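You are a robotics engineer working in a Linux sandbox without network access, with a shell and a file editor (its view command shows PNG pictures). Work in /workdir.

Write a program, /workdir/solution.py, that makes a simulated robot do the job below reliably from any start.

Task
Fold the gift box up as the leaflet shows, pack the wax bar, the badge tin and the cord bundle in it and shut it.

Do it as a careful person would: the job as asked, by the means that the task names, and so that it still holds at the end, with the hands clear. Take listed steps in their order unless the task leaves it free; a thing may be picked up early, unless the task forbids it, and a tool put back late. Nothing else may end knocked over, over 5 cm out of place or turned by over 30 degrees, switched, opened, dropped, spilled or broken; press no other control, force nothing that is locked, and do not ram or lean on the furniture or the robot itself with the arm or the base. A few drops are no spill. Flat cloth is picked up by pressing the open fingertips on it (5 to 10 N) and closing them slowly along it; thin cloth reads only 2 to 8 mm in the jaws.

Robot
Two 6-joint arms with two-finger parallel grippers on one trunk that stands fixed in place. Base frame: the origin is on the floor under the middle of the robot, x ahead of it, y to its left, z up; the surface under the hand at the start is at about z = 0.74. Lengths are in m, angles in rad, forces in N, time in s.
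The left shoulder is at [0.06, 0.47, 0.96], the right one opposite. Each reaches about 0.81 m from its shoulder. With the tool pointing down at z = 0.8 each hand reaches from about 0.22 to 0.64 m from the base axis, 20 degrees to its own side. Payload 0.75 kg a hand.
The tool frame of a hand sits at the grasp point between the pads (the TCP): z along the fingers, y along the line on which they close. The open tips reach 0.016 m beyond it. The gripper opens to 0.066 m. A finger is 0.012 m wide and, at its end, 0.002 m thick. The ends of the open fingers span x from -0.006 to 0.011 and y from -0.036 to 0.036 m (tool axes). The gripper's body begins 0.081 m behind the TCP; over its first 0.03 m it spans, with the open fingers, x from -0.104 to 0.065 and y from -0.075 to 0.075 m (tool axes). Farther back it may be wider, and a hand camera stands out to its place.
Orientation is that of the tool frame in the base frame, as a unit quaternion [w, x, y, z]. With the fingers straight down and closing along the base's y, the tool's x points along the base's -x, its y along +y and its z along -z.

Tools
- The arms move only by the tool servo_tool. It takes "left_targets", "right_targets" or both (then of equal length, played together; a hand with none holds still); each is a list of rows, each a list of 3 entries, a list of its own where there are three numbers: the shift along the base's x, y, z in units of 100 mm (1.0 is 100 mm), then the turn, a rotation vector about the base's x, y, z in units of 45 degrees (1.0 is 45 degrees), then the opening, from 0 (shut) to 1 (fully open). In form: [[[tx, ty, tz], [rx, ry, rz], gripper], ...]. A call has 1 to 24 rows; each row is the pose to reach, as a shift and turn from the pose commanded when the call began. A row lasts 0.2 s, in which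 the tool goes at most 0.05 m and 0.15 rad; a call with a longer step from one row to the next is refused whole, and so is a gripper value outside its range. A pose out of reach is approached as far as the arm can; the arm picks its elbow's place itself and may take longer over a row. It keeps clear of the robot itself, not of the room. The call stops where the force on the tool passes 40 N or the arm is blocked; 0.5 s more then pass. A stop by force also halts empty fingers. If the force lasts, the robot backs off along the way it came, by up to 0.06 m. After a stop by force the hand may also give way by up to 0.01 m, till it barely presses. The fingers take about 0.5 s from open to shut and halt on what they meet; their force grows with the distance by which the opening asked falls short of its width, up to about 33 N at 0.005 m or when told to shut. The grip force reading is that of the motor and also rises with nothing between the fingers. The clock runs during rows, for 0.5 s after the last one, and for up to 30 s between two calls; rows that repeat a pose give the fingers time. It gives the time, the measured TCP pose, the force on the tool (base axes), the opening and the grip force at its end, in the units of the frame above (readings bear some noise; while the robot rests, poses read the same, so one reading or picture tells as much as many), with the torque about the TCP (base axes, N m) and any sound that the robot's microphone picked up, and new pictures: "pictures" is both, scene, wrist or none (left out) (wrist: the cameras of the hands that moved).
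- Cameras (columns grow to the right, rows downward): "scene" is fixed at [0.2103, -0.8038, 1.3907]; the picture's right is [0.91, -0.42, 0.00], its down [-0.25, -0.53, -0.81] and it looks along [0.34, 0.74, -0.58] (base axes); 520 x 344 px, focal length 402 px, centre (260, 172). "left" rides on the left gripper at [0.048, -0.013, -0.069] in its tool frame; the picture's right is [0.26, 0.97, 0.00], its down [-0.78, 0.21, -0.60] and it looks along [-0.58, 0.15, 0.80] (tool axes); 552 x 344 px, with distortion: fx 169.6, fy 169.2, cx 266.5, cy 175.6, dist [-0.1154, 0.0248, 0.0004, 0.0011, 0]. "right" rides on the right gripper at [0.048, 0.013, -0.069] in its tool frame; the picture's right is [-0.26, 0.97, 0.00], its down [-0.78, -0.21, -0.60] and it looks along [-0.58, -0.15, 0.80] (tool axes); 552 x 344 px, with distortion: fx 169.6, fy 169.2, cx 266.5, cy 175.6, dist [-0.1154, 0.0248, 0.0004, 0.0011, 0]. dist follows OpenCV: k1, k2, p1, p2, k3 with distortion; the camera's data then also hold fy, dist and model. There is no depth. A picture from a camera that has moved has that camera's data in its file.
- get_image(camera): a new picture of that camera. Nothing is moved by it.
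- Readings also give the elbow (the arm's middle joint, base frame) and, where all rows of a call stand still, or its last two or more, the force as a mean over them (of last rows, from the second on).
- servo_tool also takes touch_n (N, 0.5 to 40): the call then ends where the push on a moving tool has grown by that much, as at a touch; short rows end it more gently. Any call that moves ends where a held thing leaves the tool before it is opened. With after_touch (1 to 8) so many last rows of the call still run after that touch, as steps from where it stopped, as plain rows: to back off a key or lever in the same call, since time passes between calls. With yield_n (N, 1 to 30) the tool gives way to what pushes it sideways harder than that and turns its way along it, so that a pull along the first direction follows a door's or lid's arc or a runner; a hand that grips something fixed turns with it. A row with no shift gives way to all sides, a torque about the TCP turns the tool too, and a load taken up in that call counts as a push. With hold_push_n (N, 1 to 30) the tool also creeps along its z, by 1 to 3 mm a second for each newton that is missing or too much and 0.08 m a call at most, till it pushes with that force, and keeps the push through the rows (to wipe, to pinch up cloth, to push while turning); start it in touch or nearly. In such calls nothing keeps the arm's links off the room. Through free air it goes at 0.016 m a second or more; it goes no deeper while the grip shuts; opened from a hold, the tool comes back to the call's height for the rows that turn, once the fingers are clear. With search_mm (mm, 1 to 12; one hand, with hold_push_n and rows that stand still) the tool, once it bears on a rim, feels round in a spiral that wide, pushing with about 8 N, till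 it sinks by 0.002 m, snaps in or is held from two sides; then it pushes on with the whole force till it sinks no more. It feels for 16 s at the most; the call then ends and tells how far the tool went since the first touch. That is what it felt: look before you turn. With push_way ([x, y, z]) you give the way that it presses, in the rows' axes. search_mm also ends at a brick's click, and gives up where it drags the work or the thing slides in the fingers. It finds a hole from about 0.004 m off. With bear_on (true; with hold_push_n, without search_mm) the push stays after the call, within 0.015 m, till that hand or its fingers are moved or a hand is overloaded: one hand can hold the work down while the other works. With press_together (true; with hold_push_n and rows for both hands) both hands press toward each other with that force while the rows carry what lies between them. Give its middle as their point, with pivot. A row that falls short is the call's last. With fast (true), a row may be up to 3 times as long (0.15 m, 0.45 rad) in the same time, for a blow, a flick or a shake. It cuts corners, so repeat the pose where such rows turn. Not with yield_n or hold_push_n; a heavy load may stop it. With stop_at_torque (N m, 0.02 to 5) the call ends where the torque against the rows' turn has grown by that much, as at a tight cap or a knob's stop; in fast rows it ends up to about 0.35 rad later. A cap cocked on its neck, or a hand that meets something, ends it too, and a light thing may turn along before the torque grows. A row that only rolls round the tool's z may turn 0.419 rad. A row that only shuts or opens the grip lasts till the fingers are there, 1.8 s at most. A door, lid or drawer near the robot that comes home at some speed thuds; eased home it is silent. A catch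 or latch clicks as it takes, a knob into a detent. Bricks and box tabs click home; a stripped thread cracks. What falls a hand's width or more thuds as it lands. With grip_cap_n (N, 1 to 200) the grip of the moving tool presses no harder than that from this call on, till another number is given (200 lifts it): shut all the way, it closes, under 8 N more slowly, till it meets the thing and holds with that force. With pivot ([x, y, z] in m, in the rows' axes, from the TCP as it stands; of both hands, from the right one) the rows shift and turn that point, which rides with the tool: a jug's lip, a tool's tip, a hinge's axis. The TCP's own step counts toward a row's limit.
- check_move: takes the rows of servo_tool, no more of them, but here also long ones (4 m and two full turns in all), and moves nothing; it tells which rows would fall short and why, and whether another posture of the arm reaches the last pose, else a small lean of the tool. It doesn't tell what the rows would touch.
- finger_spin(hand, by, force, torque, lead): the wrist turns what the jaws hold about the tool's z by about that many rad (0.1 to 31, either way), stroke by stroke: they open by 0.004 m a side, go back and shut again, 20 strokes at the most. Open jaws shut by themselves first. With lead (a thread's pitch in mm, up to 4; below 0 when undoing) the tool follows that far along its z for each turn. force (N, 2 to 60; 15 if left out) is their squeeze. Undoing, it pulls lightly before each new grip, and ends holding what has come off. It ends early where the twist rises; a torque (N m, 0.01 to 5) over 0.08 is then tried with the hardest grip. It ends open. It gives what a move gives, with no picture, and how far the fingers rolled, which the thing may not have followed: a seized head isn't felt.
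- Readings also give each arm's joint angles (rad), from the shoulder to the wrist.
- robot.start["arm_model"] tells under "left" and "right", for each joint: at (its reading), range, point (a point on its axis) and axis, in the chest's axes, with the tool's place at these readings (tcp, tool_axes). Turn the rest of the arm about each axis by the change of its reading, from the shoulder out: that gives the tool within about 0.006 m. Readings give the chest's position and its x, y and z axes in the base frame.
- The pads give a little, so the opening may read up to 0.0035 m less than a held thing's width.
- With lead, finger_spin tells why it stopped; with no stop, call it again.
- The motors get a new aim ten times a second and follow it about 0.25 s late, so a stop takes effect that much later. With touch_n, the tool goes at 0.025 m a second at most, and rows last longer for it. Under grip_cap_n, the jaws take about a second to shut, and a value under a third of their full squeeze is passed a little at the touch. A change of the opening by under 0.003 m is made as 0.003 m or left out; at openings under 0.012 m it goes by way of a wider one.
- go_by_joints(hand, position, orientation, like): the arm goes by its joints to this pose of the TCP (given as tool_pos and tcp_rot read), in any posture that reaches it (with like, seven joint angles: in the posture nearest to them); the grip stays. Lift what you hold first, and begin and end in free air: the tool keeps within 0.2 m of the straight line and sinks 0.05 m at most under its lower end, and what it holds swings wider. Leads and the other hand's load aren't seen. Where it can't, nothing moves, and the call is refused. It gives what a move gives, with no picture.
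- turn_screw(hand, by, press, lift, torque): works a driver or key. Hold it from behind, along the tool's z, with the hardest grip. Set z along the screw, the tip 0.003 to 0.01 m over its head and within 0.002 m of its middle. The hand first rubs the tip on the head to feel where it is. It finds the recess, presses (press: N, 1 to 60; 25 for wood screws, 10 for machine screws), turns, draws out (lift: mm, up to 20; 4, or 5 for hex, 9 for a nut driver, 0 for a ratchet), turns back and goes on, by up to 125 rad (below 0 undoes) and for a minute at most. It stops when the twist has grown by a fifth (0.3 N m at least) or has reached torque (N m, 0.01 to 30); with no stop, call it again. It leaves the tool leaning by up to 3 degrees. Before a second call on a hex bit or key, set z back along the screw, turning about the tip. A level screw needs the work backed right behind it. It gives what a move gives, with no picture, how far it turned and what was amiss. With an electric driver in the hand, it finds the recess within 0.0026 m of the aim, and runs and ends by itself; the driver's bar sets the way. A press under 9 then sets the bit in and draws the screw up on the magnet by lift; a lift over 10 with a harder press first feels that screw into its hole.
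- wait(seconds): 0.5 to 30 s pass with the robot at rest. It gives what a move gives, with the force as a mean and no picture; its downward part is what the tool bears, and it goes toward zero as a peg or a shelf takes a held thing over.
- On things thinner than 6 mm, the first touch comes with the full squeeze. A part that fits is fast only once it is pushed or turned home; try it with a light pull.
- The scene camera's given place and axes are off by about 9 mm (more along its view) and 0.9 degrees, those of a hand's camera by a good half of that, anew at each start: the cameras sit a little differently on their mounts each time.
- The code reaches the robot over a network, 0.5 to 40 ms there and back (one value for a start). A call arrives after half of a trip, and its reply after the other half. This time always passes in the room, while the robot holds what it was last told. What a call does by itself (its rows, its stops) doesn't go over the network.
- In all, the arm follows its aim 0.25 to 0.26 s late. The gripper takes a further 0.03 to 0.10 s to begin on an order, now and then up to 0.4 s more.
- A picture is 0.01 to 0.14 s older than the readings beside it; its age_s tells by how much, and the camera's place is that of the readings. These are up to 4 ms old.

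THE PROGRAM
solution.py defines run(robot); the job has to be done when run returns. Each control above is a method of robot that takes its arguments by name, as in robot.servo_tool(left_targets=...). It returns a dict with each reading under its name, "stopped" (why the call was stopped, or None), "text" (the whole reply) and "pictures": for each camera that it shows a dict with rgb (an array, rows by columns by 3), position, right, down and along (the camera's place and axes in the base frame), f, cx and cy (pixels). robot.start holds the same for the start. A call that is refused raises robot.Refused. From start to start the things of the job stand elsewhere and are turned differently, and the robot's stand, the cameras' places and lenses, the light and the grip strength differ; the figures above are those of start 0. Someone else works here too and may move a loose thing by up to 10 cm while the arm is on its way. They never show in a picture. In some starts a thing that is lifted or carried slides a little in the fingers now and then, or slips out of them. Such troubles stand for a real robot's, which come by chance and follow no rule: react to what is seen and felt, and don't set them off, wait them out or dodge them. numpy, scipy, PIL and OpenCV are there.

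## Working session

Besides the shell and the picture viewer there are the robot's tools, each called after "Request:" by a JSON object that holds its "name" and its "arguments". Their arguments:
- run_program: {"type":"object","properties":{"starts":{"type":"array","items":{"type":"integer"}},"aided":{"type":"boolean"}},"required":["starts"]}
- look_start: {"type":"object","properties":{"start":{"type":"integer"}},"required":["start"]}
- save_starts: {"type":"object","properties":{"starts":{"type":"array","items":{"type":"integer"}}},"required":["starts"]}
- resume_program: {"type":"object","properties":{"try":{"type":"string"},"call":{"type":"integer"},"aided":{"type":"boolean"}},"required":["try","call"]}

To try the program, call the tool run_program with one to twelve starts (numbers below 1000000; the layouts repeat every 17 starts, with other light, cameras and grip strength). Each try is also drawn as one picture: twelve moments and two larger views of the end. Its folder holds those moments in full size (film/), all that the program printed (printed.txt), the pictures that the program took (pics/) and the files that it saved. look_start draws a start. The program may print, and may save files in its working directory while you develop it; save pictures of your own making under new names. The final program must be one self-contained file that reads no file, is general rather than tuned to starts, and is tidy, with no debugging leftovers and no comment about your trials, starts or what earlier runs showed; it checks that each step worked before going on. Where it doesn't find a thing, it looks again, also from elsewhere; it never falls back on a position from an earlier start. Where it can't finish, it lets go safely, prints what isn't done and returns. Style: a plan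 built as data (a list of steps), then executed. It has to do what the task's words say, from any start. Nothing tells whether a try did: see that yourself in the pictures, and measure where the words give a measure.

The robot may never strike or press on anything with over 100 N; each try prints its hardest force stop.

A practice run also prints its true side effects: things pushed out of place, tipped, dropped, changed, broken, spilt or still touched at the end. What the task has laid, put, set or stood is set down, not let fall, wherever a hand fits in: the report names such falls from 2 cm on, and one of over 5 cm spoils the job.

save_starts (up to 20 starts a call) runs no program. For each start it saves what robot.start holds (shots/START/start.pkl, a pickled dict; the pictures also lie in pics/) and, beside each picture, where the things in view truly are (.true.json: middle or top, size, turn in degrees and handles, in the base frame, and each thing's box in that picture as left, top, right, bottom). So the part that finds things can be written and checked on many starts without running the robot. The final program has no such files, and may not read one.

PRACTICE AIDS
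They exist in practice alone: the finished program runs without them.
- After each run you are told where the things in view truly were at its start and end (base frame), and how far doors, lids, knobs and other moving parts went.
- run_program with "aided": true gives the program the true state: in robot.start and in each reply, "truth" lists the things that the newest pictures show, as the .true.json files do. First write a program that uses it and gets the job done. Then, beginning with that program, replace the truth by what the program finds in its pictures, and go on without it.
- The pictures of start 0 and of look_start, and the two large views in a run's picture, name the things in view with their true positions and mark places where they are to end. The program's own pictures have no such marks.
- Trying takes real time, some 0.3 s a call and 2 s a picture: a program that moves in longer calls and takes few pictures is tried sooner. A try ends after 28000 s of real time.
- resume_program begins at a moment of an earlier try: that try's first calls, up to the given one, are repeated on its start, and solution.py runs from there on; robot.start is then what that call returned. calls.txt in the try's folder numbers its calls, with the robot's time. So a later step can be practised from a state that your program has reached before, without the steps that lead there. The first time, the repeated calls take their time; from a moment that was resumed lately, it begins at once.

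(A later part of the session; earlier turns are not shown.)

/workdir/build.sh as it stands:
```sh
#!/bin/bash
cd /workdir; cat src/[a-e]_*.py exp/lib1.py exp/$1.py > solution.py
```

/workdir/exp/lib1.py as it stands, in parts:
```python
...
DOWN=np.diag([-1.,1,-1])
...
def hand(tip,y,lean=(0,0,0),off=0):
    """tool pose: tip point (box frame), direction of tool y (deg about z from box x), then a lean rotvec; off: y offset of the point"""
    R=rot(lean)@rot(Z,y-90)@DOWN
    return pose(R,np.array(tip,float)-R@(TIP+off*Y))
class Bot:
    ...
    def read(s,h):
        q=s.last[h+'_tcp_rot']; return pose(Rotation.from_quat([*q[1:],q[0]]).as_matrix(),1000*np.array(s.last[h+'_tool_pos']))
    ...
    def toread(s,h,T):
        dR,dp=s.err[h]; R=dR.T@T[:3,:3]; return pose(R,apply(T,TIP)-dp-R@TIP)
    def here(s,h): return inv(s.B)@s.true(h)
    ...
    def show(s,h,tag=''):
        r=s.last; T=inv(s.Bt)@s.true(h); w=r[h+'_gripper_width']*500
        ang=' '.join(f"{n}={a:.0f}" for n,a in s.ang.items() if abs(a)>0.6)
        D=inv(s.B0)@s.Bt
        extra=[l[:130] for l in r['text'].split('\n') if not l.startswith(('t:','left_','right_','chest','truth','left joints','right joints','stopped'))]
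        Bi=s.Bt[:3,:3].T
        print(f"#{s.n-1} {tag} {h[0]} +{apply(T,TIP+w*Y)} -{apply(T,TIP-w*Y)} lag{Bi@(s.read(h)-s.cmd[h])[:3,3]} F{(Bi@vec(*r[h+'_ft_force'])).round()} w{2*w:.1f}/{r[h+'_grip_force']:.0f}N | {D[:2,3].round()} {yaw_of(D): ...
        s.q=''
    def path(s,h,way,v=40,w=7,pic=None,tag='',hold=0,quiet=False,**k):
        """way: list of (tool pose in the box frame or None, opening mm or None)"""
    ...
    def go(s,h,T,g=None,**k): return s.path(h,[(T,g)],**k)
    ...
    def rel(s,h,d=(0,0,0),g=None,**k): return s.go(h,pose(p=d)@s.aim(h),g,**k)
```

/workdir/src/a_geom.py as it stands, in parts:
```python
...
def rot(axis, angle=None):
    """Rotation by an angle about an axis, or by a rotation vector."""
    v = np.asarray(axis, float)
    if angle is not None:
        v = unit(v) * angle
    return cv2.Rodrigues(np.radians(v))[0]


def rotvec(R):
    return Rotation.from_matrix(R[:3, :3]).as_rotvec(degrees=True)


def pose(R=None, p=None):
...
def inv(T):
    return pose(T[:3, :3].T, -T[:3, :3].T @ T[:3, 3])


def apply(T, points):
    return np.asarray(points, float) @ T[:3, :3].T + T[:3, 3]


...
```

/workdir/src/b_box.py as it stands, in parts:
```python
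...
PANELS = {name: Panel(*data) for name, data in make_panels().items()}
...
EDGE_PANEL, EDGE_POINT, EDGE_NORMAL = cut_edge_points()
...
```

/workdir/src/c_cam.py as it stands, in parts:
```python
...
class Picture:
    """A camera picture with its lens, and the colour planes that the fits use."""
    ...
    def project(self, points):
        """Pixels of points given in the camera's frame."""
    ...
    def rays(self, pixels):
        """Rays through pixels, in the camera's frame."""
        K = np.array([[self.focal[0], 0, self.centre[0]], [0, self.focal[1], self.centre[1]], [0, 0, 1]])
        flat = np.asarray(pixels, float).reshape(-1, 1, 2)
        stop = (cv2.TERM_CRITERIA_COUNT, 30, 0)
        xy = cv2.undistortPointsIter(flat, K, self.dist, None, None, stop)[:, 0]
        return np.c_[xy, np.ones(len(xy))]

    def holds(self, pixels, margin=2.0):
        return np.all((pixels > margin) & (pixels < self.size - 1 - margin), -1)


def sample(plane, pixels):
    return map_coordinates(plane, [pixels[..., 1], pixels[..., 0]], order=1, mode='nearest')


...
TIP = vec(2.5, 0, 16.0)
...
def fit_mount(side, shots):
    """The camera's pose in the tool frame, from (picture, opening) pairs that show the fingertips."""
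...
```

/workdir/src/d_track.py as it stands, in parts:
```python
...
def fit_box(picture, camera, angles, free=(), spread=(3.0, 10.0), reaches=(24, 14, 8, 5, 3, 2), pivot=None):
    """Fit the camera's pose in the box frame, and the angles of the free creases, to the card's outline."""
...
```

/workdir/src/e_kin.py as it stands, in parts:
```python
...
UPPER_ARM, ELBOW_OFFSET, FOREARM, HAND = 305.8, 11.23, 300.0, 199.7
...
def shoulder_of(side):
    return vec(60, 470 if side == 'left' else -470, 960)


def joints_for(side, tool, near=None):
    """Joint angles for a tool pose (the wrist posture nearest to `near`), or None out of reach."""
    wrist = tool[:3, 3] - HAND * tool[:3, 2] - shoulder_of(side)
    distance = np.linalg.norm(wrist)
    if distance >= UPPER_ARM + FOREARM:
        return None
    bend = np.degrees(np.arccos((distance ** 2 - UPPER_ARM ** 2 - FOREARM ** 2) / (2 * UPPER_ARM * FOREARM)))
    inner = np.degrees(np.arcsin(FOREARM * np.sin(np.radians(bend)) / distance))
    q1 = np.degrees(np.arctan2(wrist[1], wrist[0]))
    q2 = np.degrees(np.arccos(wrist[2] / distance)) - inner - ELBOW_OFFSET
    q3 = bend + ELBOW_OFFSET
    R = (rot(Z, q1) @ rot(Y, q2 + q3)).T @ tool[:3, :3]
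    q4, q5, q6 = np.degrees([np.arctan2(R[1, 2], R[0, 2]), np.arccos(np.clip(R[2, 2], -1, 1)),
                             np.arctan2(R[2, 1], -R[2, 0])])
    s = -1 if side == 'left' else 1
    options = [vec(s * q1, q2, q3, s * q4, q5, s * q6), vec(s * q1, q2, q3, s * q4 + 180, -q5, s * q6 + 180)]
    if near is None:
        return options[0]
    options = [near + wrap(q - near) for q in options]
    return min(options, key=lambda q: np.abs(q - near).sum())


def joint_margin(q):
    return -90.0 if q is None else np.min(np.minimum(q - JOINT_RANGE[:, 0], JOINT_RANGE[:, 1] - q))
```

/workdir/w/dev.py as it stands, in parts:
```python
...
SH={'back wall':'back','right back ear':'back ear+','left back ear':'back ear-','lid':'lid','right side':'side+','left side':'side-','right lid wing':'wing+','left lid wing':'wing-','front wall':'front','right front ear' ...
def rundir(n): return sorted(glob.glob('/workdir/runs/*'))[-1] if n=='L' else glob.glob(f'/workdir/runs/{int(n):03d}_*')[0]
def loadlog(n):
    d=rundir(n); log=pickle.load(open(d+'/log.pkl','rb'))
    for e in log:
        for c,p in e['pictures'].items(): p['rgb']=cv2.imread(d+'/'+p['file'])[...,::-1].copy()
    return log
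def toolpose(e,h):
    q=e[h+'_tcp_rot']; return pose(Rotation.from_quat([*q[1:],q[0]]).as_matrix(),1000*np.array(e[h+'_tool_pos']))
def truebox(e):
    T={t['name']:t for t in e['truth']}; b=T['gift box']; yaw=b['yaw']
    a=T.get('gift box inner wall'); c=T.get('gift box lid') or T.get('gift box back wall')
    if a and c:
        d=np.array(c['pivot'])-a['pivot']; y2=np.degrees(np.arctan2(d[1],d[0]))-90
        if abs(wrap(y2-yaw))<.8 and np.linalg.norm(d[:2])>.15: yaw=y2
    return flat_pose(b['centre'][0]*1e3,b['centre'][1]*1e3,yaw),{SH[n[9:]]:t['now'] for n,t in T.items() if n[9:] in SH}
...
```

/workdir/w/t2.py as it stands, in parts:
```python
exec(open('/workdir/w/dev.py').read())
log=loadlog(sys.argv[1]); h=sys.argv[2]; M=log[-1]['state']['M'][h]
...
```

View /workdir/w/a.png

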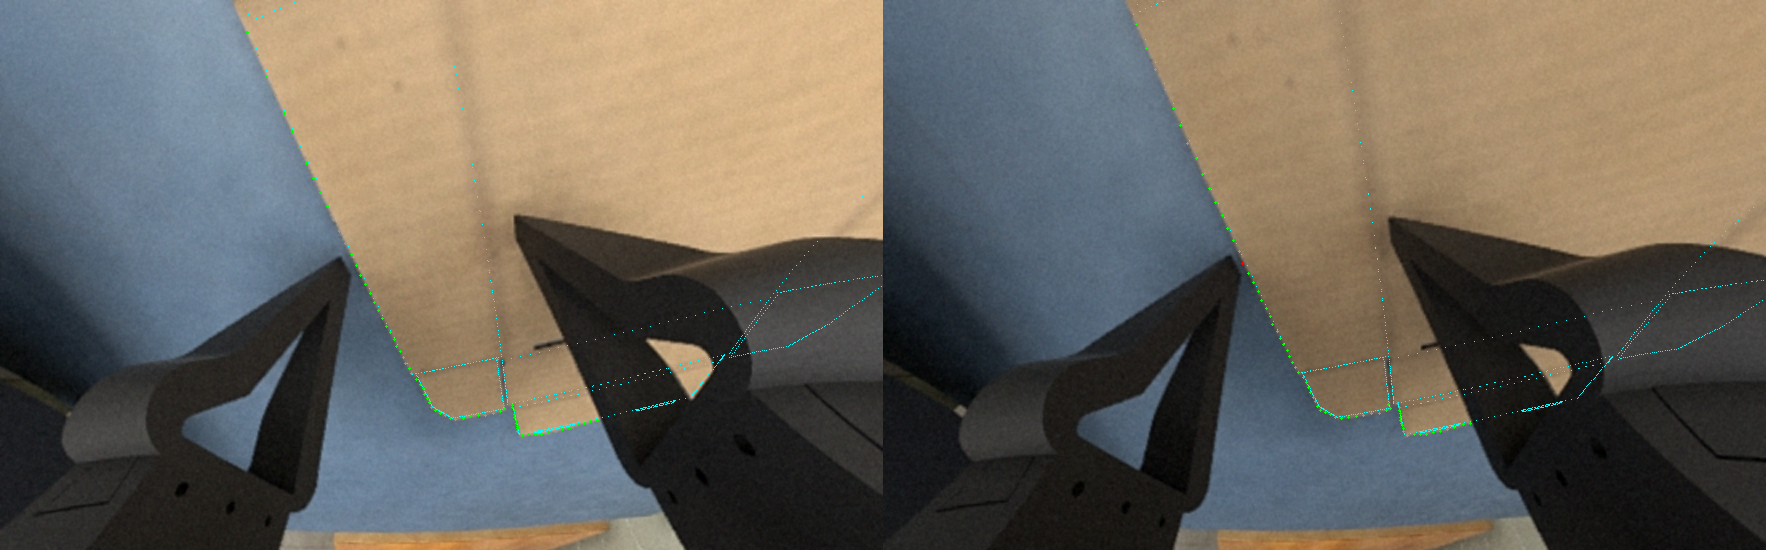

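```bash
cd /workdir; cat >> src/e_kin.py <<'EOF'
def tool_at(side, q):
    """The tool's pose at these joint angles."""
    s = -1 if side == 'left' else 1
    swing = rot(Z, s * q[0])
    forearm = swing @ rot(Y, q[1] + q[2])
    R = forearm @ rot(Z, s * q[3]) @ rot(Y, q[4]) @ rot(Z, s * q[5])
    elbow = shoulder_of(side) + UPPER_ARM * (swing @ rot(Y, q[1] + ELBOW_OFFSET))[:, 2]
    return pose(R, elbow + FOREARM * forearm[:, 2] + HAND * R[:, 2])


EOF
cat >> exp/lib1.py <<'EOF'
    def q_(s,h): return np.degrees(np.delete(s.last[h+'_joint angles'],2))
    def travel(s,h,T,g=None,**k):
        Tr=s.toread(h,s.B@T); q1=joints_for(h,Tr); q0=joints_for(h,s.cmd[h],s.q_(h))
        if joint_margin(q1)<0: print('UNREACHABLE',q1)
        n=int(abs(q1-q0).max()/15)+1; way=[]; dR,dp=s.err[h]
        for i in range(1,n+1):
            t=i/n; R=tool_at(h,q0+(q1-q0)*t)[:3,:3]; p=(1-t)*apply(s.cmd[h],TIP)+t*apply(Tr,TIP)+dp; R=dR@R
            way.append((inv(s.B)@pose(R,p-R@TIP),g))
        return s.path(h,way,w=8,**k)
EOF
cat > exp/e3.py <<'EOF'
def run(robot):
    s=Bot(robot); rng=np.random.default_rng(1); s.fit=lambda h:None
    both=s.B[1,3]>-120
    for h in (['right','left'] if both else ['right']):
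        n=0; home=s.here(h); o='left' if h=='right' else 'right'
        s.travel(o,inv(s.B)@pose(DOWN,(380,330 if o=='left' else -330,1000)),quiet=True)
        for it in range(20000):
            lean=rng.normal(0,22,3)*(1,1,0)
            if np.linalg.norm(lean)>48: continue
            T=hand((rng.uniform(-130,130),rng.uniform(-170,300),rng.uniform(35,130)),rng.uniform(0,360),lean)
            q=joints_for(h,s.B@T)
            if joint_margin(q)<6 or q[4]<20 or abs(q[3])>100: continue
            W=s.B@T; pts=apply(W,[[-104,75,-81],[-104,-75,-81],[65,75,-81],[65,-75,-81],[-130,0,-110]])
            if pts[:,2].min()<790 or pts[:,0].max()>700 or pts[:,0].min()<220 or (pts[:,1].max()>170 if h=='right' else pts[:,1].min()<-170): continue
            c=apply(inv(T@s.M[h]),EDGE_POINT); ok=(c[:,2]>20)&(abs(c[:,0]/c[:,2])<1.5)&(c[:,1]/c[:,2]>-1)&(c[:,1]/c[:,2]<0)
            if ok.sum()<130: continue
            s.rel(h,(0,0,40),quiet=True,tag='up')
            s.travel(h,pose(p=(0,0,30))@T,quiet=True,tag='travel')
            s.go(h,pose(p=rng.normal(0,4,3))@T,pic='wrist',quiet=True,tag='cal'); n+=1
            if n>=(16 if both else 30): break
        s.rel(h,(0,0,60),quiet=True)
EOF
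./build.sh e3
```

```text
(no output)
```

Request:
{"name": "run_program", "arguments": {"starts": [0,13], "aided": true}}

```text
start 0: the program ran to its end; ended at 192 s after 102 calls; force stops 0; side effects: none; picture: runs/005_start0/film.png
truly, at the start (base frame, m): gift box middle [0.423, -0.214, 0.741], turned 26.0 degrees; wax bar middle [0.605, 0.078, 0.749], turned -110.0 degrees; gift box inside top [0.422, -0.213, 0.743], turned 26.0 degrees; badge tin middle [0.432, 0.215, 0.749], turned -55.0 degrees; cord bundle middle [0.718, 0.209, 0.749], turned 79.0 degrees; gift box back wall middle [0.376, -0.118, 0.741], turned to -0.0 degrees (shut 90.0, open 0.0); gift box right back ear middle [0.468, -0.074, 0.741], turned to 0.0 degrees (shut 90.0, open 0.0); gift box left back ear middle [0.284, -0.162, 0.741], turned to 0.0 degrees (shut 90.0, open 0.0); gift box lid middle [0.332, -0.026, 0.741], turned to 0.0 degrees (shut 90.0, open 0.0); gift box right side middle [0.515, -0.17, 0.741], turned to -0.0 degrees (shut 90.0, open 0.0); gift box left side middle [0.33, -0.258, 0.741], turned to -0.0 degrees (shut 90.0, open 0.0); gift box right lid wing middle [0.414, 0.017, 0.741], turned to 0.0 degrees (shut 90.0, open 0.0); gift box left lid wing middle [0.248, -0.062, 0.741], turned to 0.0 degrees (shut 90.0, open 0.0); gift box front wall middle [0.469, -0.311, 0.741], turned to -0.0 degrees (shut 90.0, open 0.0); gift box right front ear middle [0.561, -0.267, 0.741], turned to -0.0 degrees (shut 90.0, open 0.0); gift box left front ear middle [0.377, -0.355, 0.741], turned to -0.0 degrees (shut 90.0, open 0.0)
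truly, at the end (base frame, m): gift box middle [0.423, -0.214, 0.741], turned 26.0 degrees; wax bar middle [0.605, 0.078, 0.749], turned -110.0 degrees; gift box inside top [0.422, -0.213, 0.743], turned 26.0 degrees; badge tin middle [0.432, 0.215, 0.749], turned -55.0 degrees; cord bundle middle [0.718, 0.209, 0.749], turned 79.0 degrees; gift box lid middle [0.332, -0.026, 0.741], turned to 0.0 degrees (shut 90.0, open 0.0); gift box right lid wing middle [0.414, 0.017, 0.741], turned to 0.0 degrees (shut 90.0, open 0.0); gift box left lid wing middle [0.248, -0.062, 0.741], turned to 0.0 degrees (shut 90.0, open 0.0); gift box lid flap middle [0.29, 0.062, 0.741], turned to 0.0 degrees (shut 90.0, open 0.0); gift box back wall middle [0.376, -0.118, 0.741], turned to -0.0 degrees (shut 90.0, open 0.0); gift box right back ear middle [0.468, -0.074, 0.741], turned to 0.0 degrees (shut 90.0, open 0.0); gift box left back ear middle [0.284, -0.162, 0.741], turned to 0.0 degrees (shut 90.0, open 0.0); gift box right side middle [0.515, -0.17, 0.741], turned to -0.0 degrees (shut 90.0, open 0.0); gift box left side middle [0.33, -0.258, 0.741], turned to -0.0 degrees (shut 90.0, open 0.0); gift box front wall middle [0.469, -0.311, 0.741], turned to -0.0 degrees (shut 90.0, open 0.0); gift box right front ear middle [0.561, -0.267, 0.741], turned to -0.0 degrees (shut 90.0, open 0.0)
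truly, parts that move: gift box back wall turns from 90 (shut) to 0 (open) degrees: -0 at the start, -0 to -0 on the way, -0 at the end; gift box right back ear turns from 90 (shut) to 0 (open) degrees: 0 at the start, 0 to 0 on the way, 0 at the end; gift box left back ear turns from 90 (shut) to 0 (open) degrees: 0 at the start, 0 to 0 on the way, 0 at the end; gift box lid turns from 90 (shut) to 0 (open) degrees: 0 at the start, 0 to 0 on the way, 0 at the end; gift box right side turns from 90 (shut) to 0 (open) degrees: -0 at the start, -0 to -0 on the way, -0 at the end; gift box left side turns from 90 (shut) to 0 (open) degrees: -0 at the start, -0 to -0 on the way, -0 at the end; gift box right lid wing turns from 90 (shut) to 0 (open) degrees: 0 at the start, 0 to 0 on the way, 0 at the end; gift box left lid wing turns from 90 (shut) to 0 (open) degrees: 0 at the start, 0 to 0 on the way, 0 at the end

start 13: the program crashed; ended at 124 s after 66 calls; force stops 0; side effects: none; picture: runs/005_start13/film.png
truly, at the start (base frame, m): gift box middle [0.445, -0.093, 0.741], turned 144.0 degrees; wax bar middle [0.514, 0.246, 0.749], turned 92.0 degrees; gift box inside top [0.444, -0.095, 0.743], turned 144.0 degrees; badge tin middle [0.352, 0.265, 0.749], turned 135.0 degrees; cord bundle middle [0.679, 0.251, 0.749], turned -61.0 degrees; gift box right side middle [0.362, -0.034, 0.741], turned to -0.0 degrees (shut 90.0, open 0.0); gift box right back ear middle [0.3, -0.121, 0.741], turned to 0.0 degrees (shut 90.0, open 0.0); gift box back wall middle [0.383, -0.18, 0.741], turned to -0.0 degrees (shut 90.0, open 0.0); gift box right front ear middle [0.425, 0.054, 0.741], turned to -0.0 degrees (shut 90.0, open 0.0);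 gift box front wall middle [0.508, -0.006, 0.741], turned to -0.0 degrees (shut 90.0, open 0.0); gift box right lid wing middle [0.247, -0.213, 0.741], turned to 0.0 degrees (shut 90.0, open 0.0); gift box wall top middle [0.524, 0.018, 0.741], turned to -0.0 degrees (shut 90.0, open 0.0); gift box left side middle [0.528, -0.153, 0.741], turned to -0.0 degrees (shut 90.0, open 0.0); gift box lid middle [0.323, -0.263, 0.741], turned to 0.0 degrees (shut 90.0, open 0.0); gift box inner wall middle [0.541, 0.041, 0.741], turned to 0.0 degrees (shut 90.0, open 0.0); gift box left back ear middle [0.466, -0.239, 0.741], turned to 0.0 degrees (shut 90.0, open 0.0)
truly, at the end (base frame, m): gift box middle [0.445, -0.093, 0.741], turned 144.0 degrees; wax bar middle [0.514, 0.246, 0.749], turned 92.0 degrees; gift box inside top [0.444, -0.095, 0.743], turned 144.0 degrees; badge tin middle [0.352, 0.265, 0.749], turned 135.0 degrees; cord bundle middle [0.679, 0.251, 0.749], turned -61.0 degrees; gift box right side middle [0.362, -0.034, 0.741], turned to -0.0 degrees (shut 90.0, open 0.0); gift box back wall middle [0.383, -0.18, 0.741], turned to -0.0 degrees (shut 90.0, open 0.0); gift box front wall middle [0.508, -0.006, 0.741], turned to -0.0 degrees (shut 90.0, open 0.0); gift box right back ear middle [0.3, -0.121, 0.741], turned to 0.0 degrees (shut 90.0, open 0.0); gift box right front ear middle [0.425, 0.054, 0.741], turned to -0.0 degrees (shut 90.0, open 0.0); gift box left side middle [0.528, -0.153, 0.741], turned to -0.0 degrees (shut 90.0, open 0.0); gift box wall top middle [0.524, 0.018, 0.741], turned to -0.0 degrees (shut 90.0, open 0.0); gift box left back ear middle [0.466, -0.239, 0.741], turned to 0.0 degrees (shut 90.0, open 0.0); gift box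 inner wall middle [0.541, 0.041, 0.741], turned to 0.0 degrees (shut 90.0, open 0.0); gift box left front ear middle [0.591, -0.065, 0.741], turned to -0.0 degrees (shut 90.0, open 0.0); gift box lid middle [0.323, -0.263, 0.741], turned to 0.0 degrees (shut 90.0, open 0.0)
truly, parts that move: gift box right side turns from 90 (shut) to 0 (open) degrees: -0 at the start, -0 to -0 on the way, -0 at the end; gift box right back ear turns from 90 (shut) to 0 (open) degrees: 0 at the start, 0 to 0 on the way, 0 at the end; gift box back wall turns from 90 (shut) to 0 (open) degrees: -0 at the start, -0 to -0 on the way, -0 at the end; gift box right front ear turns from 90 (shut) to 0 (open) degrees: -0 at the start, -0 to -0 on the way, -0 at the end; gift box front wall turns from 90 (shut) to 0 (open) degrees: -0 at the start, -0 to -0 on the way, -0 at the end; gift box right lid wing turns from 90 (shut) to 0 (open) degrees: 0 at the start, 0 to 0 on the way, 0 at the end; gift box wall top turns from 90 (shut) to 0 (open) degrees: -0 at the start, -0 to -0 on the way, -0 at the end; gift box left side turns from 90 (shut) to 0 (open) degrees: -0 at the start, -0 to -0 on the way, -0 at the end
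Traceback (most recent call last):
  File "solution.py", line 524, in run
    s.travel(h,pose(p=(0,0,30))@T,quiet=True,tag='travel')
    ~~~~~~~~^^^^^^^^^^^^^^^^^^^^^^^^^^^^^^^^^^^^^^^^^^^^^^
  File "solution.py", line 502, in travel
    n=int(abs(q1-q0).max()/15)+1; way=[]; dR,dp=s.err[h]
              ~~^~~
TypeError: unsupported operand type(s) for -: 'float' and 'NoneType'
```

```bash
cd /workdir; cat > w/t3.py <<'EOF'
exec(open('/workdir/w/dev.py').read().replace("def rundir(n): return","def rundir(n): return '/workdir/runs/'+n if '_' in str(n) else"))
np.set_printoptions(precision=2)
for run,h in(('005_start0','right'),('005_start13','right'),('005_start13','left')):
    log=loadlog(run); Q=lambda e:np.degrees(np.delete(e[h+'_joint angles'],2))
    rows=[];fk=[]
    for a,e in zip(log,log[1:]):
        q=Q(e); fk.append((tool_at(h,q)-toolpose(e,h))[:3,3])
        qc=joints_for(h,e['cmd'][h],q)
        if 'out of reach' in e['text']: print('oor',e['tag']); 
        if qc is None or abs(q-Q(a)).max()<1: continue
        rows.append((qc-q,q-Q(a),q,e['tag'],e[h+'_ft_force']))
    print(run,h,'fk err',np.abs(fk).max(0))
    for r in rows[:14]: print(r[3][:3],'lag',r[0],'dq',r[1].round(0),'q',r[2].round(0))
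    L=np.array([r[0] for r in rows]);D=np.array([r[1] for r in rows]);Qs=np.array([r[2] for r in rows]); m=np.array([r[3]!='travel' for r in rows])
    for j in range(6):
        k=m&(abs(D[:,j])>1.5); A=np.c_[np.ones(k.sum()),np.sign(D[k,j])]; c=np.linalg.lstsq(A,L[k,j])[0]; print(j,k.sum(),c,(A@c-L[k,j]).std().round(2))
EOF
python3 w/t3.py; sed -i "s/def rundir(n): return/def rundir(n): return '\/workdir\/runs\/'+n if '_' in str(n) else/" w/dev.py
```

```text
oor up
oor 
005_start0 right fk err [0.58 0.76 0.84]
up lag [ 0.04 -0.49 -0.79  0.07  0.35  0.09] dq [ 0.  0. -6.  0.  7.  0.] q [45. 23. 68.  0. 91. 44.]
tra lag [-0.8   0.2   0.1   1.76 -1.25 -0.82] dq [-27.  25.  -7.  17.  -9.  85.] q [ 18.  48.  61.  17.  83. 130.]
cal lag [-0.64  0.36 -0.09  1.73 -1.42 -1.63] dq [-0.  4. -0.  0. -3. -0.] q [ 18.  52.  60.  17.  80. 129.]
up lag [-0.64 -1.52  0.26  1.48 -1.11 -0.77] dq [ 0. -2. -2.  0.  4.  1.] q [ 18.  51.  59.  17.  84. 130.]
tra lag [ 0.33 -0.78 -0.92 -0.69  0.14 -0.13] dq [  12.   -5.   -0.  -17.   -1. -114.] q [30. 45. 58.  0. 83. 16.]
tra lag [ 0.42 -2.95  3.51 -1.13 -3.71  0.73] dq [  12.   -5.    3.  -19.   -2. -115.] q [ 42.  41.  62. -19.  81. -99.]
tra lag [ 0.33 -3.    3.61 -1.12 -3.83  0.85] dq [  1.  -1.   1.  -2.  -1. -14.] q [  43.   40.   63.  -21.   80. -113.]
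cal lag [ 0.11 -1.01  3.16 -1.26 -3.74  1.86] dq [ 0.  1.  2. -0. -4.  1.] q [  43.   40.   65.  -21.   75. -112.]
up lag [ 0.11 -2.89  2.34 -0.84 -3.39  0.95] dq [ 0. -0. -3.  0.  5. -1.] q [  43.   40.   62.  -21.   81. -114.]
tra lag [-0.45  0.99 -1.01 -0.02  0.84  0.55] dq [ -6.   4.   2.  -8.   7. 169.] q [ 38.  44.  64. -29.  88.  55.]
tra lag [-0.68  0.83 -1.15  0.55  0.25  0.66] dq [-1.  2.  0. -2.  3. 42.] q [ 36.  47.  64. -31.  91.  97.]
cal lag [-0.29  1.08 -0.8   0.64  0.01  0.39] dq [-0.  2.  2.  0. -3.  3.] q [ 36.  49.  66. -31.  87. 100.]
up lag [-0.29 -0.78 -1.39  0.66  0.36 -0.14] dq [ 0. -2. -1.  0.  4. -2.] q [ 36.  47.  65. -31.  91.  98.]
tra lag [ 0.32 -0.01 -0.41 -0.05  0.02 -0.52] dq [ 15. -20.  32.  36. -25. -72.] q [52. 27. 96.  5. 66. 26.]
0 0 [0. 0.] nan
1 40 [-0.43  0.54] 1.02
2 37 [1.09 0.14] 1.63
3 9 [0.24 0.32] 2.13
4 57 [-1.65  0.29] 1.61
5 27 [-0.69  0.4 ] 1.47
oor travel
oor up
005_start13 right fk err [0.87 0.64 0.85]
up lag [ 0.04  0.87 -1.66 -0.05  0.87 -0.06] dq [  0.   2. -11.   0.   9.   0.] q [ 55.  34.  40.   0. 107.  55.]
tra lag [-0.02  2.24 -4.3  -0.15  1.75  0.17] dq [  8.  25.  -6. -17.  -9.  15.] q [ 63.  59.  34. -17.  98.  69.]
cal lag [-0.06  2.24 -3.07  0.19  1.56  0.01] dq [ 0.  0.  4. -0. -5.  2.] q [ 63.  59.  38. -17.  93.  71.]
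up lag [-0.06  0.89 -4.05  0.05  1.82 -0.32] dq [ 0.  0. -5. -0.  6. -2.] q [ 63.  59.  33. -17.  99.  70.]
tra lag [ 0.15 -1.32  1.87 -0.93 -3.45  0.55] dq [ -22.  -40.   64.   24.  -48. -140.] q [ 41.  20.  98.   7.  51. -70.]
cal lag [ 0.48  0.18  2.03 -1.05 -3.85  0.66] dq [-0.  1.  3.  1. -5. -1.] q [ 41.  20. 100.   8.  47. -71.]
up lag [ 0.36 -1.35  1.18 -1.15 -3.4   0.91] dq [ 0. -2. -2. -1.  6.  1.] q [ 41.  18.  98.   7.  53. -70.]
tra lag [ 0.57  0.75  0.58 -3.17 -1.28  4.08] dq [-19. -24.  33. -13. -22.  86.] q [ 22.  -6. 131.  -6.  31.  16.]
cal lag [ 0.51  2.05  0.62 -4.15 -2.    4.93] dq [-1.  3.  2. -1. -6.  0.] q [ 22.  -2. 133.  -6.  25.  16.]
up lag [ 0.51  0.8  -0.7  -2.5  -1.08  2.78] dq [ 0. -4. -2.  1.  8. -1.] q [ 22.  -6. 131.  -5.  33.  16.]
tra lag [-0.35  0.48 -0.39  1.68 -1.21 -0.67] dq [ 27.  36. -53.   3.  38. 112.] q [ 49.  29.  78.  -2.  71. 127.]
cal lag [-0.38  0.34  1.    1.64 -1.6  -1.  ] dq [ 0.  1.  3.  0. -5.  1.] q [ 49.  30.  80.  -2.  66. 128.]
up lag [-0.49 -0.79 -0.84  1.67 -0.87 -1.05] dq [ 0. -1. -2.  0.  6.  0.] q [ 49.  29.  78.  -2.  72. 128.]
tra lag [-0.92  1.06  0.04  1.01 -1.04 -0.62] dq [-8.  0.  8. -4. 10. 10.] q [ 41.  29.  87.  -6.  82. 138.]
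0 1 [ 0.36 -0.36] 0.0
1 20 [0.19 0.56] 0.78
2 28 [0.1  0.31] 1.66
3 3 [ 0.52 -0.13] 0.55
4 34 [-1.67  0.23] 1.72
5 16 [0.25 0.08] 0.97
oor travel
oor up
005_start13 left fk err [0.4  0.66 0.87]
 lag [ 0.02 -0.59  0.4  -0.17 -0.23 -0.15] dq [-17.  -9.  18.   0. -10. -17.] q [ 24.  -0. 102.   0.  78.  24.]
up lag [ 0.14 -0.83 -0.2  -0.29 -0.09  0.14] dq [ 0. -0. -6.  0.  8.  0.] q [23. -1. 96.  0. 86. 23.]
tra lag [ 0.51 -0.35 -0.52 -1.09 -0.29  0.29] dq [ 19.  62. -63.  12. -29. -43.] q [ 43.  61.  33.  12.  57. -19.]
cal lag [ 0.48 -0.2   0.09 -1.13 -0.52  0.44] dq [ 0.  0.  4.  0. -4. -1.] q [ 43.  61.  37.  12.  52. -20.]
up lag [ 0.42 -2.41 -0.42 -1.36 -0.32  1.02] dq [ 0.  1. -4. -1.  6.  1.] q [ 43.  62.  33.  12.  58. -19.]
tra lag [ 0.62 -2.35  1.44 -1.48 -1.83  0.72] dq [  5. -15.  25.  -3.   1. -45.] q [ 48.  47.  58.   9.  59. -65.]
cal lag [ 0.75 -0.75  1.57 -1.4  -2.39  0.93] dq [ 0.  1.  0.  0. -3. -0.] q [ 49.  48.  58.   9.  56. -65.]
up lag [ 0.69 -2.42  0.74 -1.47 -2.12  1.26] dq [ 0. -1. -2. -0.  5.  1.] q [ 49.  47.  56.   8.  61. -64.]
tra lag [-0.11 -0.33 -0.07  1.08 -0.8  -0.15] dq [  8.   9. -22. -15.  15. 170.] q [ 57.  56.  33.  -6.  76. 106.]
cal lag [-0.26 -1.31  0.57  0.35 -0.13 -0.25] dq [  1.  -1.  10.   0. -10.   6.] q [ 60.  65.  24. -10.  78. 164.]
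0 1 [ 0.01 -0.01] 0.0
1 1 [-0.3  0.3] 0.0
2 6 [0.2  0.16] 0.38
3 0 [0. 0.] nan
4 7 [-0.83 -0.01] 0.92
5 2 [-0.2  -0.05] 0.0
numpy/_core/_methods.py:222: RuntimeWarning: Degrees of freedom <= 0 for slice
  ret = _var(a, axis=axis, dtype=dtype, out=out, ddof=ddof,
numpy/_core/_methods.py:180: RuntimeWarning: invalid value encountered in divide
  arrmean = um.true_divide(arrmean, div, out=arrmean,
numpy/_core/_methods.py:214: RuntimeWarning: invalid value encountered in scalar divide
  ret = ret.dtype.type(ret / rcount)
```

```bash
cd /workdir; cat > w/t4.py <<'EOF'
exec(open('/workdir/w/dev.py').read())
for run,h in(('005_start0','right'),):
    log=loadlog(run); Q=lambda e:np.degrees(np.delete(e[h+'_joint angles'],2))
    for i,e in enumerate(log):
        if 'out of reach' in e['text']: print('oor',i,[l for l in e['text'].split('\n') if 'reach' in l])
        if e['tag']!='cal': continue
        T=toolpose(e,h); C=e['cmd'][h]; d=(T-C)[:3,3]; r=rotvec(T@inv(C)); R=T[:3,:3]
        print(i,'base',d,r,'tool',R.T@d,R.T@r,'F',e[h+'_ft_force'],'q',Q(e).round())
EOF
python3 w/t4.py
```

```text
4 base [-5.9 -0.9  1.6] [-2.2  1.   0.2] tool [-3.4 -5.2 -0.1] [-0.1 -2.3  0.6] F [-8.7, -2.4, 2.0] q [ 18.  52.  60.  17.  80. 129.]
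9 base [-1.2  1.   5.1] [-0.8  2.1 -0.2] tool [ 0.2  0.4 -5.3] [-1.4 -1.7 -0.6] F [1.7, 0.8, 1.6] q [  43.   40.   65.  -21.   75. -112.]
13 base [-0.8 -0.   6.9] [-0.3 -0.3  0.9] tool [-3.2 -2.6 -5.5] [-0.5 -0.7 -0.6] F [0.7, 1.5, 2.2] q [ 36.  49.  66. -31.  87. 100.]
16 base [ 2.6 -2.   8.5] [ 0.9 -0.4 -0.9] tool [-0.1 -2.8 -8.7] [-0.8 -0.7  0.8] F [1.0, 0.5, 1.9] q [ 52.  28. 100.   6.  60.  26.]
20 base [ 1.5 -0.6  8.5] [-0.9  1.6 -0.1] tool [-0.  -0.7 -8.7] [-1.3 -1.3  0.5] F [1.4, 0.1, 1.8] q [  13.   20.  107.   12.   61. -160.]
24 base [ 0.6 -0.4  8.8] [-1.1 -0.6  0.3] tool [-3.6 -1.1 -8. ] [-0.4 -1.3  0.1] F [1.1, 0.2, 1.2] q [ 39.  25.  93. -14.  82. 121.]
27 base [ 0.8 -1.   7.6] [ 0.7 -0.4 -0.5] tool [-3.2  2.8 -6.4] [-0.5 -0.6  0.5] F [1.6, -0.4, 2.7] q [ 27.   5. 126.  43.  23.  -6.]
30 base [0.1 1.6 7. ] [-0.4  2.   0.2] tool [-1.4 -1.7 -6.8] [-1.6 -1.2  0. ] F [1.1, 0.5, 1.8] q [  19.   25.   92.    5.   61. -120.]
33 base [ 0.7 -1.3  9.4] [1.2 0.7 0. ] tool [-2.4 -1.  -9.1] [-1.1 -0.8  0.3] F [1.8, -0.2, 1.7] q [ 26.   5. 129.  27.  34. -62.]
36 base [-0.7  2.   8.4] [1.1 1.  0.2] tool [ 0.6  1.9 -8.4] [-1.3 -0.6 -0.6] F [1.3, -0.3, 2.2] q [ 32.  24.  96.  -6.  73. -31.]
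39 base [ 1.5 -1.   9.5] [0.7 1.  1. ] tool [-5.9 -3.1 -7. ] [-1.3 -0.9  0.2] F [0.6, -0.5, 2.8] q [  21.    8.  142.   89.   39. -151.]
43 base [-2.5 -3.5  3.9] [-2.2  0.5  0.6] tool [-5.5 -1.9 -0.3] [-0.4 -2.2  0.5] F [-6.5, -5.5, -0.5] q [ 44.  57.  52.   7. 111. 156.]
47 base [-0.5  2.2  7.8] [ 0.7  0.8 -0.6] tool [-0.4  3.6 -7.3] [-1.2 -0.3  0.4] F [0.6, 0.4, 1.9] q [ 20.  34.  78.   6.  84. -38.]
50 base [-2.1 -4.6  2. ] [-0.2  0.6 -1.1] tool [ 4.1 -2.7 -2.4] [-0.4 -0.1  1.1] F [-5.8, -3.4, 0.0] q [31. 38. 81. 40. 80.  4.]
53 base [-1.4  0.7  4.9] [0.3 1.5 0.2] tool [-2.6  2.2 -3.9] [-1.5 -0.3  0.3] F [1.5, 0.4, 2.2] q [ 28.  47.  57.  27.  76. -70.]
56 base [-0.1 -1.6  1.5] [0.6 1.  0.6] tool [ 0.7 -1.1 -1.8] [-1.3  0.2 -0.2] F [3.0, 2.5, 1.0] q [ 35.  25.  92.   2.  44. -14.]
59 base [ 0.8 -4.9  3. ] [-0.7  1.9 -1.1] tool [5.4 2.  0.9] [-2.2 -0.4 -0.3] F [-6.2, -10.1, 0.5] q [ 56.  66.  26. -19. 126. -67.]
oor 60 ['right hand out of reach, approached as far as the arm can: row 1 (row 1: joint 5 at its end (1 is at the shoulder); short by 0.019 m and 0.0 rad)']
62 base [ 1.3  1.2 -3.1] [-2.7  0.2 -0.1] tool [-0.6  2.8  2.1] [ 2.6 -0.3 -0.3] F [3.4, 6.3, -0.1] q [ 64.  50.  54. -18. 103.  73.]
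65 base [-2.   3.9  3.8] [-1.   1.7 -0.4] tool [ 2.2 -4.  -3.7] [ 1.5 -1.3  0.4] F [1.1, 1.2, 2.1] q [ 44.  52.  43.   5. 107. 150.]
68 base [-2.3  3.5  4.6] [0.1 1.8 0.7] tool [ 0.5 -6.1 -0.7] [ 1.1 -1.5  0.5] F [1.0, 0.3, 2.3] q [ 18.  37.  88.  45.  68. 140.]
72 base [-0.8  4.   2.8] [1.1 0.6 0.1] tool [-1.7 -2.  -4.2] [ 0.6 -1.1 -0.2] F [0.0, 0.4, 0.6] q [ 40.  42.  72. -25.  74. -95.]
75 base [1.3 2.1 6.7] [ 0.8  0.7 -1.1] tool [-1.4 -2.3 -6.6] [ 1.  -0.8  0.8] F [1.0, 0.4, 2.3] q [  43.   24.   99.   17.   71. -135.]
79 base [1.8 0.7 5.4] [-1.9  0.8 -0.4] tool [-0.1  2.6 -5.1] [ 1.9 -0.9  0.5] F [1.6, 1.1, 2.0] q [50. 26. 91.  8. 54. 92.]
82 base [-0.9  1.7  6.1] [ 0.8  1.2 -0.4] tool [-1.8 -4.5 -4.2] [ 0.9 -0.9  0.8] F [1.2, -0.2, 2.4] q [  8.  34. 100.  36.  59. 164.]
86 base [0.4 1.7 5.6] [-0.4 -0.5 -1.5] tool [-4.4  2.6 -2.8] [ 1.4 -0.5  0.6] F [1.2, 0.1, 2.4] q [ -1.  25. 114.  61.  52. -92.]
89 base [-3.   1.5  4.2] [-0.8 -0.4 -0.3] tool [ 2.8  4.3 -1.6] [0.6 0.  0.7] F [-2.9, -0.6, 1.7] q [  9.  50.  67.   6.  99. -32.]
92 base [-0.9  1.4  6.1] [-1.3  1.4 -0.1] tool [ 1.7  0.4 -6.1] [ 1.9 -0.5  0.1] F [0.6, 0.5, 1.1] q [23. 22. 99.  0. 54. 86.]
95 base [-0.8  3.9  3.7] [-2.   1.5  0.4] tool [ 5.   1.1 -1.7] [ 2.2 -1.   0.7] F [0.3, -0.1, 2.7] q [34. 36. 77. 28. 70. 83.]
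98 base [-1.1  4.6  7.9] [-2.   0.4  0.8] tool [ 7.3  4.  -3.9] [ 2.  -0.7  0.4] F [1.1, 1.1, 2.3] q [ 20.  22. 113.  36.  68.  33.]
101 base [0.8 1.8 2. ] [-1.9 -0.7 -0. ] tool [-0.2  1.7 -2.2] [1.7 0.  1.1] F [1.6, 1.9, 2.1] q [ 49.  66.  19.  26. 118.  33.]
oor 102 ['right hand out of reach, approached as far as the arm can: row 1 (row 1: the arm is stretched; short by 0.011 m and 0.0 rad)']
```

```bash
cd /workdir; cat > w/t5.py <<'EOF'
exec(open('/workdir/w/dev.py').read())
import collections
acc=collections.defaultdict(list); prof=collections.defaultdict(list); out=[]
names=list(PANELS)
for run,h in(('005_start0','right'),('005_start13','right'),('005_start13','left')):
    log=loadlog(run); shots=[(Picture(e['pictures'][h]),e[h+'_gripper_width']*1e3) for e in log if h in e['pictures']]
    M,q=fit_mount(h,shots[:6]); B,_=truebox(log[0])
    for e in log:
        if h not in e['pictures']: continue
        pic=Picture(e['pictures'][h]); T=inv(B)@toolpose(e,h)
        f=fit_box(pic,T@M,{},pivot=apply(T,TIP),reaches=(30,20,14,8,5,3,2))
        if f is None: continue
        Tt=f['camera']@inv(M); sd=np.sqrt(np.diag(f['cov']))
        out.append((run,h,np.degrees(np.delete(e[h+'_joint angles'],2)),B@T,B@Tt,f['cov'],f['count'],f['seen'],B))
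        if f['count']<110 or f['count']<.7*f['seen']: continue
        cam=f['camera']; rays=pic.rays(f['target'])@cam[:3,:3].T; eye=cam[:3,3]
        P=eye+rays*((f['local'][:,2]-eye[2])/rays[:,2])[:,None]
        for i,l,p,r in zip(f['index'],f['local'],P,f['r']):
            pn=PANELS[names[i]]; k=np.argmax(pn.normals@l[:2]-pn.offsets); n=pn.normals[k]
            if abs(r)<1.5 and np.linalg.norm(l-eye)<260: acc[names[i].rstrip('+-'),abs(n[0]).round(2),n[1].round(2),l[2]].append((p-l)[:2]@n)
        # crease profiles
        for n,pn in PANELS.items():
            if not pn.parent or 'tab' in n: continue
            L=15 if 'ear' in n else 55 if n!='front' else 18
            o=np.arange(-10,10.1,1); G=pn.point+Z*1.5+np.linspace(-L,L,30)[:,None,None]*pn.axis+o[None,:,None]*pn.way
            c=apply(inv(cam),G); uv=pic.project(c); ok=(pic.holds(uv)&(c[...,2]>10)).all(1)&(np.linalg.norm(c[:,10],axis=1)<200)
            v=sample(pic.smooth[...,0],uv); ok&=v.min(1)>100
            for vv in v[ok]: prof[n].append(vv/np.linspace(vv[:2].mean(),vv[-2:].mean(),len(vv)))
for k,v in sorted(acc.items()): 
    if len(v)>10: print(k[0],*map(float,k[1:]),len(v),np.median(v).round(2),end=' | ')
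print()
for k,v in prof.items(): print(k.ljust(11),len(v),(np.mean(v,0)*100-100).round().astype(int))
pickle.dump(out,open('/workdir/w/cal.pkl','wb'))
for run,h,q,T,Tt,cov,c,s,B in out: print(run[-2:],h[0],c,s,'q',q.round().astype(int),'dp',apply(Tt,TIP)-apply(T,TIP),'dr',rotvec(Tt@inv(T)),'sd',np.sqrt(np.diag(cov))[3:].max().round(1))
EOF
python3 w/t5.py
```

```text
back 0.0 1.0 3.0 12 0.63 | back ear 0.0 1.0 0.0 47 0.02 | back ear 0.0 1.0 3.0 123 -0.0 | back ear 0.91 0.41 0.0 22 -0.34 | back ear 0.91 0.41 3.0 83 -0.34 | back ear 1.0 -0.0 0.0 60 -0.01 | back ear 1.0 -0.0 3.0 145 0.01 | flap 0.0 1.0 3.0 13 0.28 | flap 0.97 0.26 0.0 15 0.22 | front ear 0.0 -1.0 0.0 49 -0.32 | front ear 0.0 -1.0 3.0 60 -0.23 | front ear 0.91 -0.41 3.0 51 -0.72 | front ear 1.0 -0.0 0.0 19 0.03 | front ear 1.0 -0.0 3.0 119 -0.03 | inner 0.0 -1.0 0.0 14 0.22 | inner 0.0 -1.0 3.0 91 0.18 | inner 1.0 -0.05 0.0 22 0.47 | inner 1.0 -0.05 3.0 121 0.23 | lid 1.0 -0.0 3.0 21 0.73 | side 0.0 1.0 0.0 11 0.31 | side 1.0 -0.0 0.0 134 0.0 | side 1.0 -0.0 3.0 653 -0.01 | tab 0.0 -1.0 3.0 53 0.11 | wing 0.29 -0.96 0.0 18 0.11 | wing 0.29 -0.96 3.0 11 -0.06 | wing 0.37 0.93 3.0 54 -0.02 | wing 0.57 -0.82 0.0 28 0.0 | wing 0.57 -0.82 3.0 26 -0.03 | wing 0.78 -0.62 0.0 31 -0.37 | wing 0.78 -0.62 3.0 46 -0.35 | wing 0.9 -0.43 0.0 28 0.01 | wing 0.9 -0.43 3.0 76 -0.02 | wing 1.0 -0.0 0.0 40 -0.0 | wing 1.0 -0.0 3.0 114 0.03 | 
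front       199 [ 0  0  1  0 -1 -3 -5 -6 -7 -7 -7 -6 -5 -4 -3 -2 -2 -1 -1  0  0]
rim         159 [ 0  0 -1 -1 -2 -3 -4 -5 -7 -7 -6 -4 -3 -3 -4 -6 -6 -5 -4 -2  1]
inner       155 [ 1 -1 -2 -2 -1  0  0 -2 -4 -5 -5 -4 -2  0  2  3  3  2  1  0  0]
side+       161 [ 0  0  0  0 -1 -2 -3 -5 -6 -8 -9 -9 -7 -6 -4 -2 -1  0  0  0  0]
front ear+  118 [ 0  0  0 -1 -2 -2 -4 -5 -6 -8 -8 -8 -6 -4 -2 -1  0  1  0  0  0]
back        92 [ 0  0 -1 -1 -2 -2 -3 -5 -6 -7 -7 -6 -4 -3 -1  0  1  1  1  0  0]
lid         125 [ 0  0  0  1  0 -1 -3 -5 -7 -8 -7 -6 -4 -3 -2 -2 -2 -1 -1  0  0]
back ear-   195 [ 0  0  0  0  0 -2 -3 -5 -7 -7 -7 -6 -5 -4 -2 -1  0  1  1  0  0]
wing-       81 [ 0  0  1  1  0 -1 -2 -4 -5 -6 -7 -6 -4 -3 -2 -1  0  0  0  0  0]
side-       96 [ 0  0  0  0 -1 -2 -3 -5 -6 -7 -8 -7 -6 -5 -3 -2 -1  0  0  0  0]
front ear-  80 [  0   0   0   0  -2  -4  -6  -8  -9 -10  -9  -7  -4  -2  -1   0   0   0   0   0   0]
wing+       5 [ 0  0  0  0  0 -1 -2 -3 -5 -6 -7 -6 -5 -4 -3 -1  0  0  0  0  0]
back ear+   30 [ 0  0  0 -1 -2 -3 -4 -5 -5 -5 -5 -5 -4 -2 -1  1  1  1  1  0  0]
t0 r 204 210 q [45 23 74  0 84 44] dp [-4.2  2.6  0.7] dr [ 2.3 -0.7  1. ] sd 1.7
t0 r 147 156 q [ 18  52  60  17  80 129] dp [ 2.   2.4 -1.1] dr [ 1.6 -0.8 -0.1] sd 0.9
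t0 r 202 222 q [  43   40   65  -21   75 -112] dp [-1.7  3.7 -1. ] dr [1.9 0.  1.4] sd 0.6
t0 r 97 100 q [ 36  49  66 -31  87 100] dp [-2.5  3.5 -4.1] dr [2.3 0.5 1.2] sd 1.2
t0 r 216 231 q [ 52  28 100   6  60  26] dp [-2.9  2.9  0.6] dr [ 1.8 -0.4  0.2] sd 0.3
t0 r 168 177 q [  13   20  107   12   61 -160] dp [4.  1.6 2. ] dr [ 1.1 -1.4  0.1] sd 0.6
t0 r 98 108 q [ 39  25  93 -14  82 121] dp [ 0.3  3.4 -1.6] dr [2.6 0.6 0.6] sd 2.0
t0 r 124 140 q [ 27   5 126  43  23  -6] dp [ 0.1 -5.7  1.9] dr [ 0.6 -1.9 -0.7] sd 1.1
t0 r 221 236 q [  19   25   92    5   61 -120] dp [1.8 2.5 0.8] dr [ 1.4 -1.4  0.4] sd 0.6
t0 r 201 210 q [ 26   5 129  27  34 -62] dp [ 2.1 -2.   1.2] dr [ 0.8 -1.7 -0.3] sd 0.6
t0 r 180 192 q [ 32  24  96  -6  73 -31] dp [-0.6  3.8 -0.3] dr [ 1.9 -0.4  0.6] sd 0.9
t0 r 166 174 q [  21    8  142   89   39 -151] dp [ 1.9 -8.3 -2.5] dr [-1.1 -1.2 -1. ] sd 1.5
t0 r 73 73 q [ 44  57  52   7 111 156] dp [-1.7  3.  -2.7] dr [ 2.5  0.1 -0. ] sd 3.0
t0 r 194 206 q [ 20  34  78   6  84 -38] dp [-0.2  3.3 -0. ] dr [ 1.8 -1.4  0.5] sd 0.6
t0 r 184 190 q [31 38 81 40 80  4] dp [0.6 0.9 2.1] dr [ 1.5 -1.2 -0.8] sd 1.1
t0 r 123 130 q [ 28  47  57  27  76 -70] dp [0.7 0.3 2.8] dr [ 1.8 -1.5 -0.2] sd 1.1
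t0 r 131 132 q [ 35  25  92   2  44 -14] dp [-2.3  0.5  2. ] dr [ 1.8 -1.6  0.4] sd 1.1
t0 r 185 197 q [ 56  66  26 -19 126 -67] dp [-2.6  0.6 -3.3] dr [2.1 0.7 1.4] sd 1.0
t0 r 166 169 q [ 64  50  54 -18 103  73] dp [-5.6  2.3 -3.4] dr [2.  0.9 1.3] sd 0.7
t0 r 160 166 q [ 44  52  43   5 107 150] dp [-1.1  4.  -0.7] dr [ 2.5 -0.   0.6] sd 0.6
t0 r 177 184 q [ 18  37  88  45  68 140] dp [ 4.6 -1.2  1.8] dr [ 1.  -1.7 -0.9] sd 0.9
t0 r 158 176 q [ 40  42  72 -25  74 -95] dp [-1.9  3.3 -2.2] dr [2.  0.  1.3] sd 0.4
t0 r 119 120 q [  43   24   99   17   71 -135] dp [0.9 2.2 1.1] dr [ 1.9 -0.8  0.2] sd 2.1
t0 r 192 203 q [50 26 91  8 54 92] dp [-1.9  3.   2.9] dr [ 2.  -0.4  0.4] sd 0.9
t0 r 166 181 q [  8  34 100  36  59 164] dp [4.6 0.3 0.5] dr [ 0.4 -1.8 -0.4] sd 0.6
t0 r 166 169 q [ -1  25 114  61  52 -92] dp [ 2.3 -4.9 -0.8] dr [-0.6 -1.5 -1.1] sd 1.5
t0 r 193 246 q [  9  50  67   6  99 -32] dp [ 0.3  3.  -2.2] dr [ 1.7 -1.6  0.2] sd 0.4
t0 r 106 116 q [23 22 99  0 54 86] dp [1.4 3.1 1.7] dr [ 1.8 -0.9  0.3] sd 1.8
t0 r 193 212 q [34 36 77 28 70 83] dp [1.3 2.3 2.2] dr [ 1.9 -0.8 -0.3] sd 0.6
t0 r 183 197 q [ 20  22 113  36  68  33] dp [ 2.4  0.5 -0.5] dr [ 1.1 -1.6 -0.7] sd 0.4
t0 r 182 189 q [ 49  66  19  26 118  33] dp [-3.7  2.6  1.1] dr [ 2.5 -0.1  0.1] sd 1.3
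13 r 246 274 q [55 32 51  0 98 55] dp [-2.   2.8  3.1] dr [1.3 0.9 1.9] sd 1.2
13 r 196 221 q [ 63  59  38 -17  93  71] dp [-3.   2.8  0.9] dr [0.6 1.7 1.7] sd 0.6
13 r 160 176 q [ 41  20 100   8  47 -71] dp [1.6 0.8 3.3] dr [ 1.4 -0.4  1.2] sd 1.0
13 r 134 153 q [ 22  -2 133  -6  25  16] dp [-2.2  1.3  3.2] dr [-0.3 -0.6  0.6] sd 1.5
13 r 164 184 q [ 49  30  80  -2  66 128] dp [-2.5  3.1  1.7] dr [1.3 0.8 1.6] sd 0.9
13 r 129 146 q [ 42  33  88  -6  78 139] dp [-2.   4.3  0.4] dr [2.1 1.2 1.2] sd 0.8
13 r 137 138 q [ 39   9 119 -14  21  78] dp [-2.2  2.1  2.6] dr [-0.2 -0.5  0.7] sd 1.3
13 r 152 204 q [ 22  46  69  23  74 -88] dp [1.2 1.  2.1] dr [ 2.2 -1.3  0.7] sd 0.8
13 r 223 261 q [ 50  24  93  11  45 125] dp [-0.   1.8  3.6] dr [1.3 0.  1.3] sd 0.6
13 r 202 250 q [  30   35   70   -1   75 -126] dp [0.4 1.6 0.9] dr [2.  0.  1.7] sd 0.8
13 r 135 171 q [ 37  26  91  20  54 -10] dp [-0.6  2.1  3.7] dr [ 0.9 -1.1  0.9] sd 1.3
13 r 213 252 q [ 35  29  99 -12  52 -99] dp [-1.   1.7  0.8] dr [1.8 0.  1.3] sd 0.3
13 r 124 136 q [ 47  49  50   6  78 -87] dp [-1.1  0.9  2.4] dr [ 2.2 -0.2  1.3] sd 0.9
13 r 151 176 q [ 19  23 100  15  64 166] dp [1.7 2.6 2.5] dr [ 2.  -0.8  1.1] sd 1.1
13 r 130 149 q [ 32  25 102  17  42   9] dp [-0.3  1.9  3.6] dr [ 0.4 -0.9  0.7] sd 0.9
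13 r 119 143 q [ 61  41  70 -22  67 -63] dp [-4.  1. -0.] dr [0.9 0.5 1.7] sd 1.0
13 r 98 135 q [ 59  42  74 -37  81  83] dp [-3.2  2.8 -2.9] dr [-0.1  2.1  0.7] sd 2.7
13 l 104 123 q [41  9 84  0 88 41] dp [-3.3 -4.  -1.6] dr [-3.5 -0.2 -0.7] sd 5.9
13 l 126 129 q [ 43  61  37  12  52 -20] dp [-1.  -1.3  4.8] dr [-3.3 -1.  -0.2] sd 1.4
13 l 167 184 q [ 49  48  58   9  56 -65] dp [-2.1 -3.8  5.7] dr [-3.  -0.2  0.2] sd 0.8
13 l 131 143 q [ 60  65  24 -10  78 164] dp [-4.8 -4.3  4.9] dr [-2.7  0.3 -0.8] sd 0.9
```

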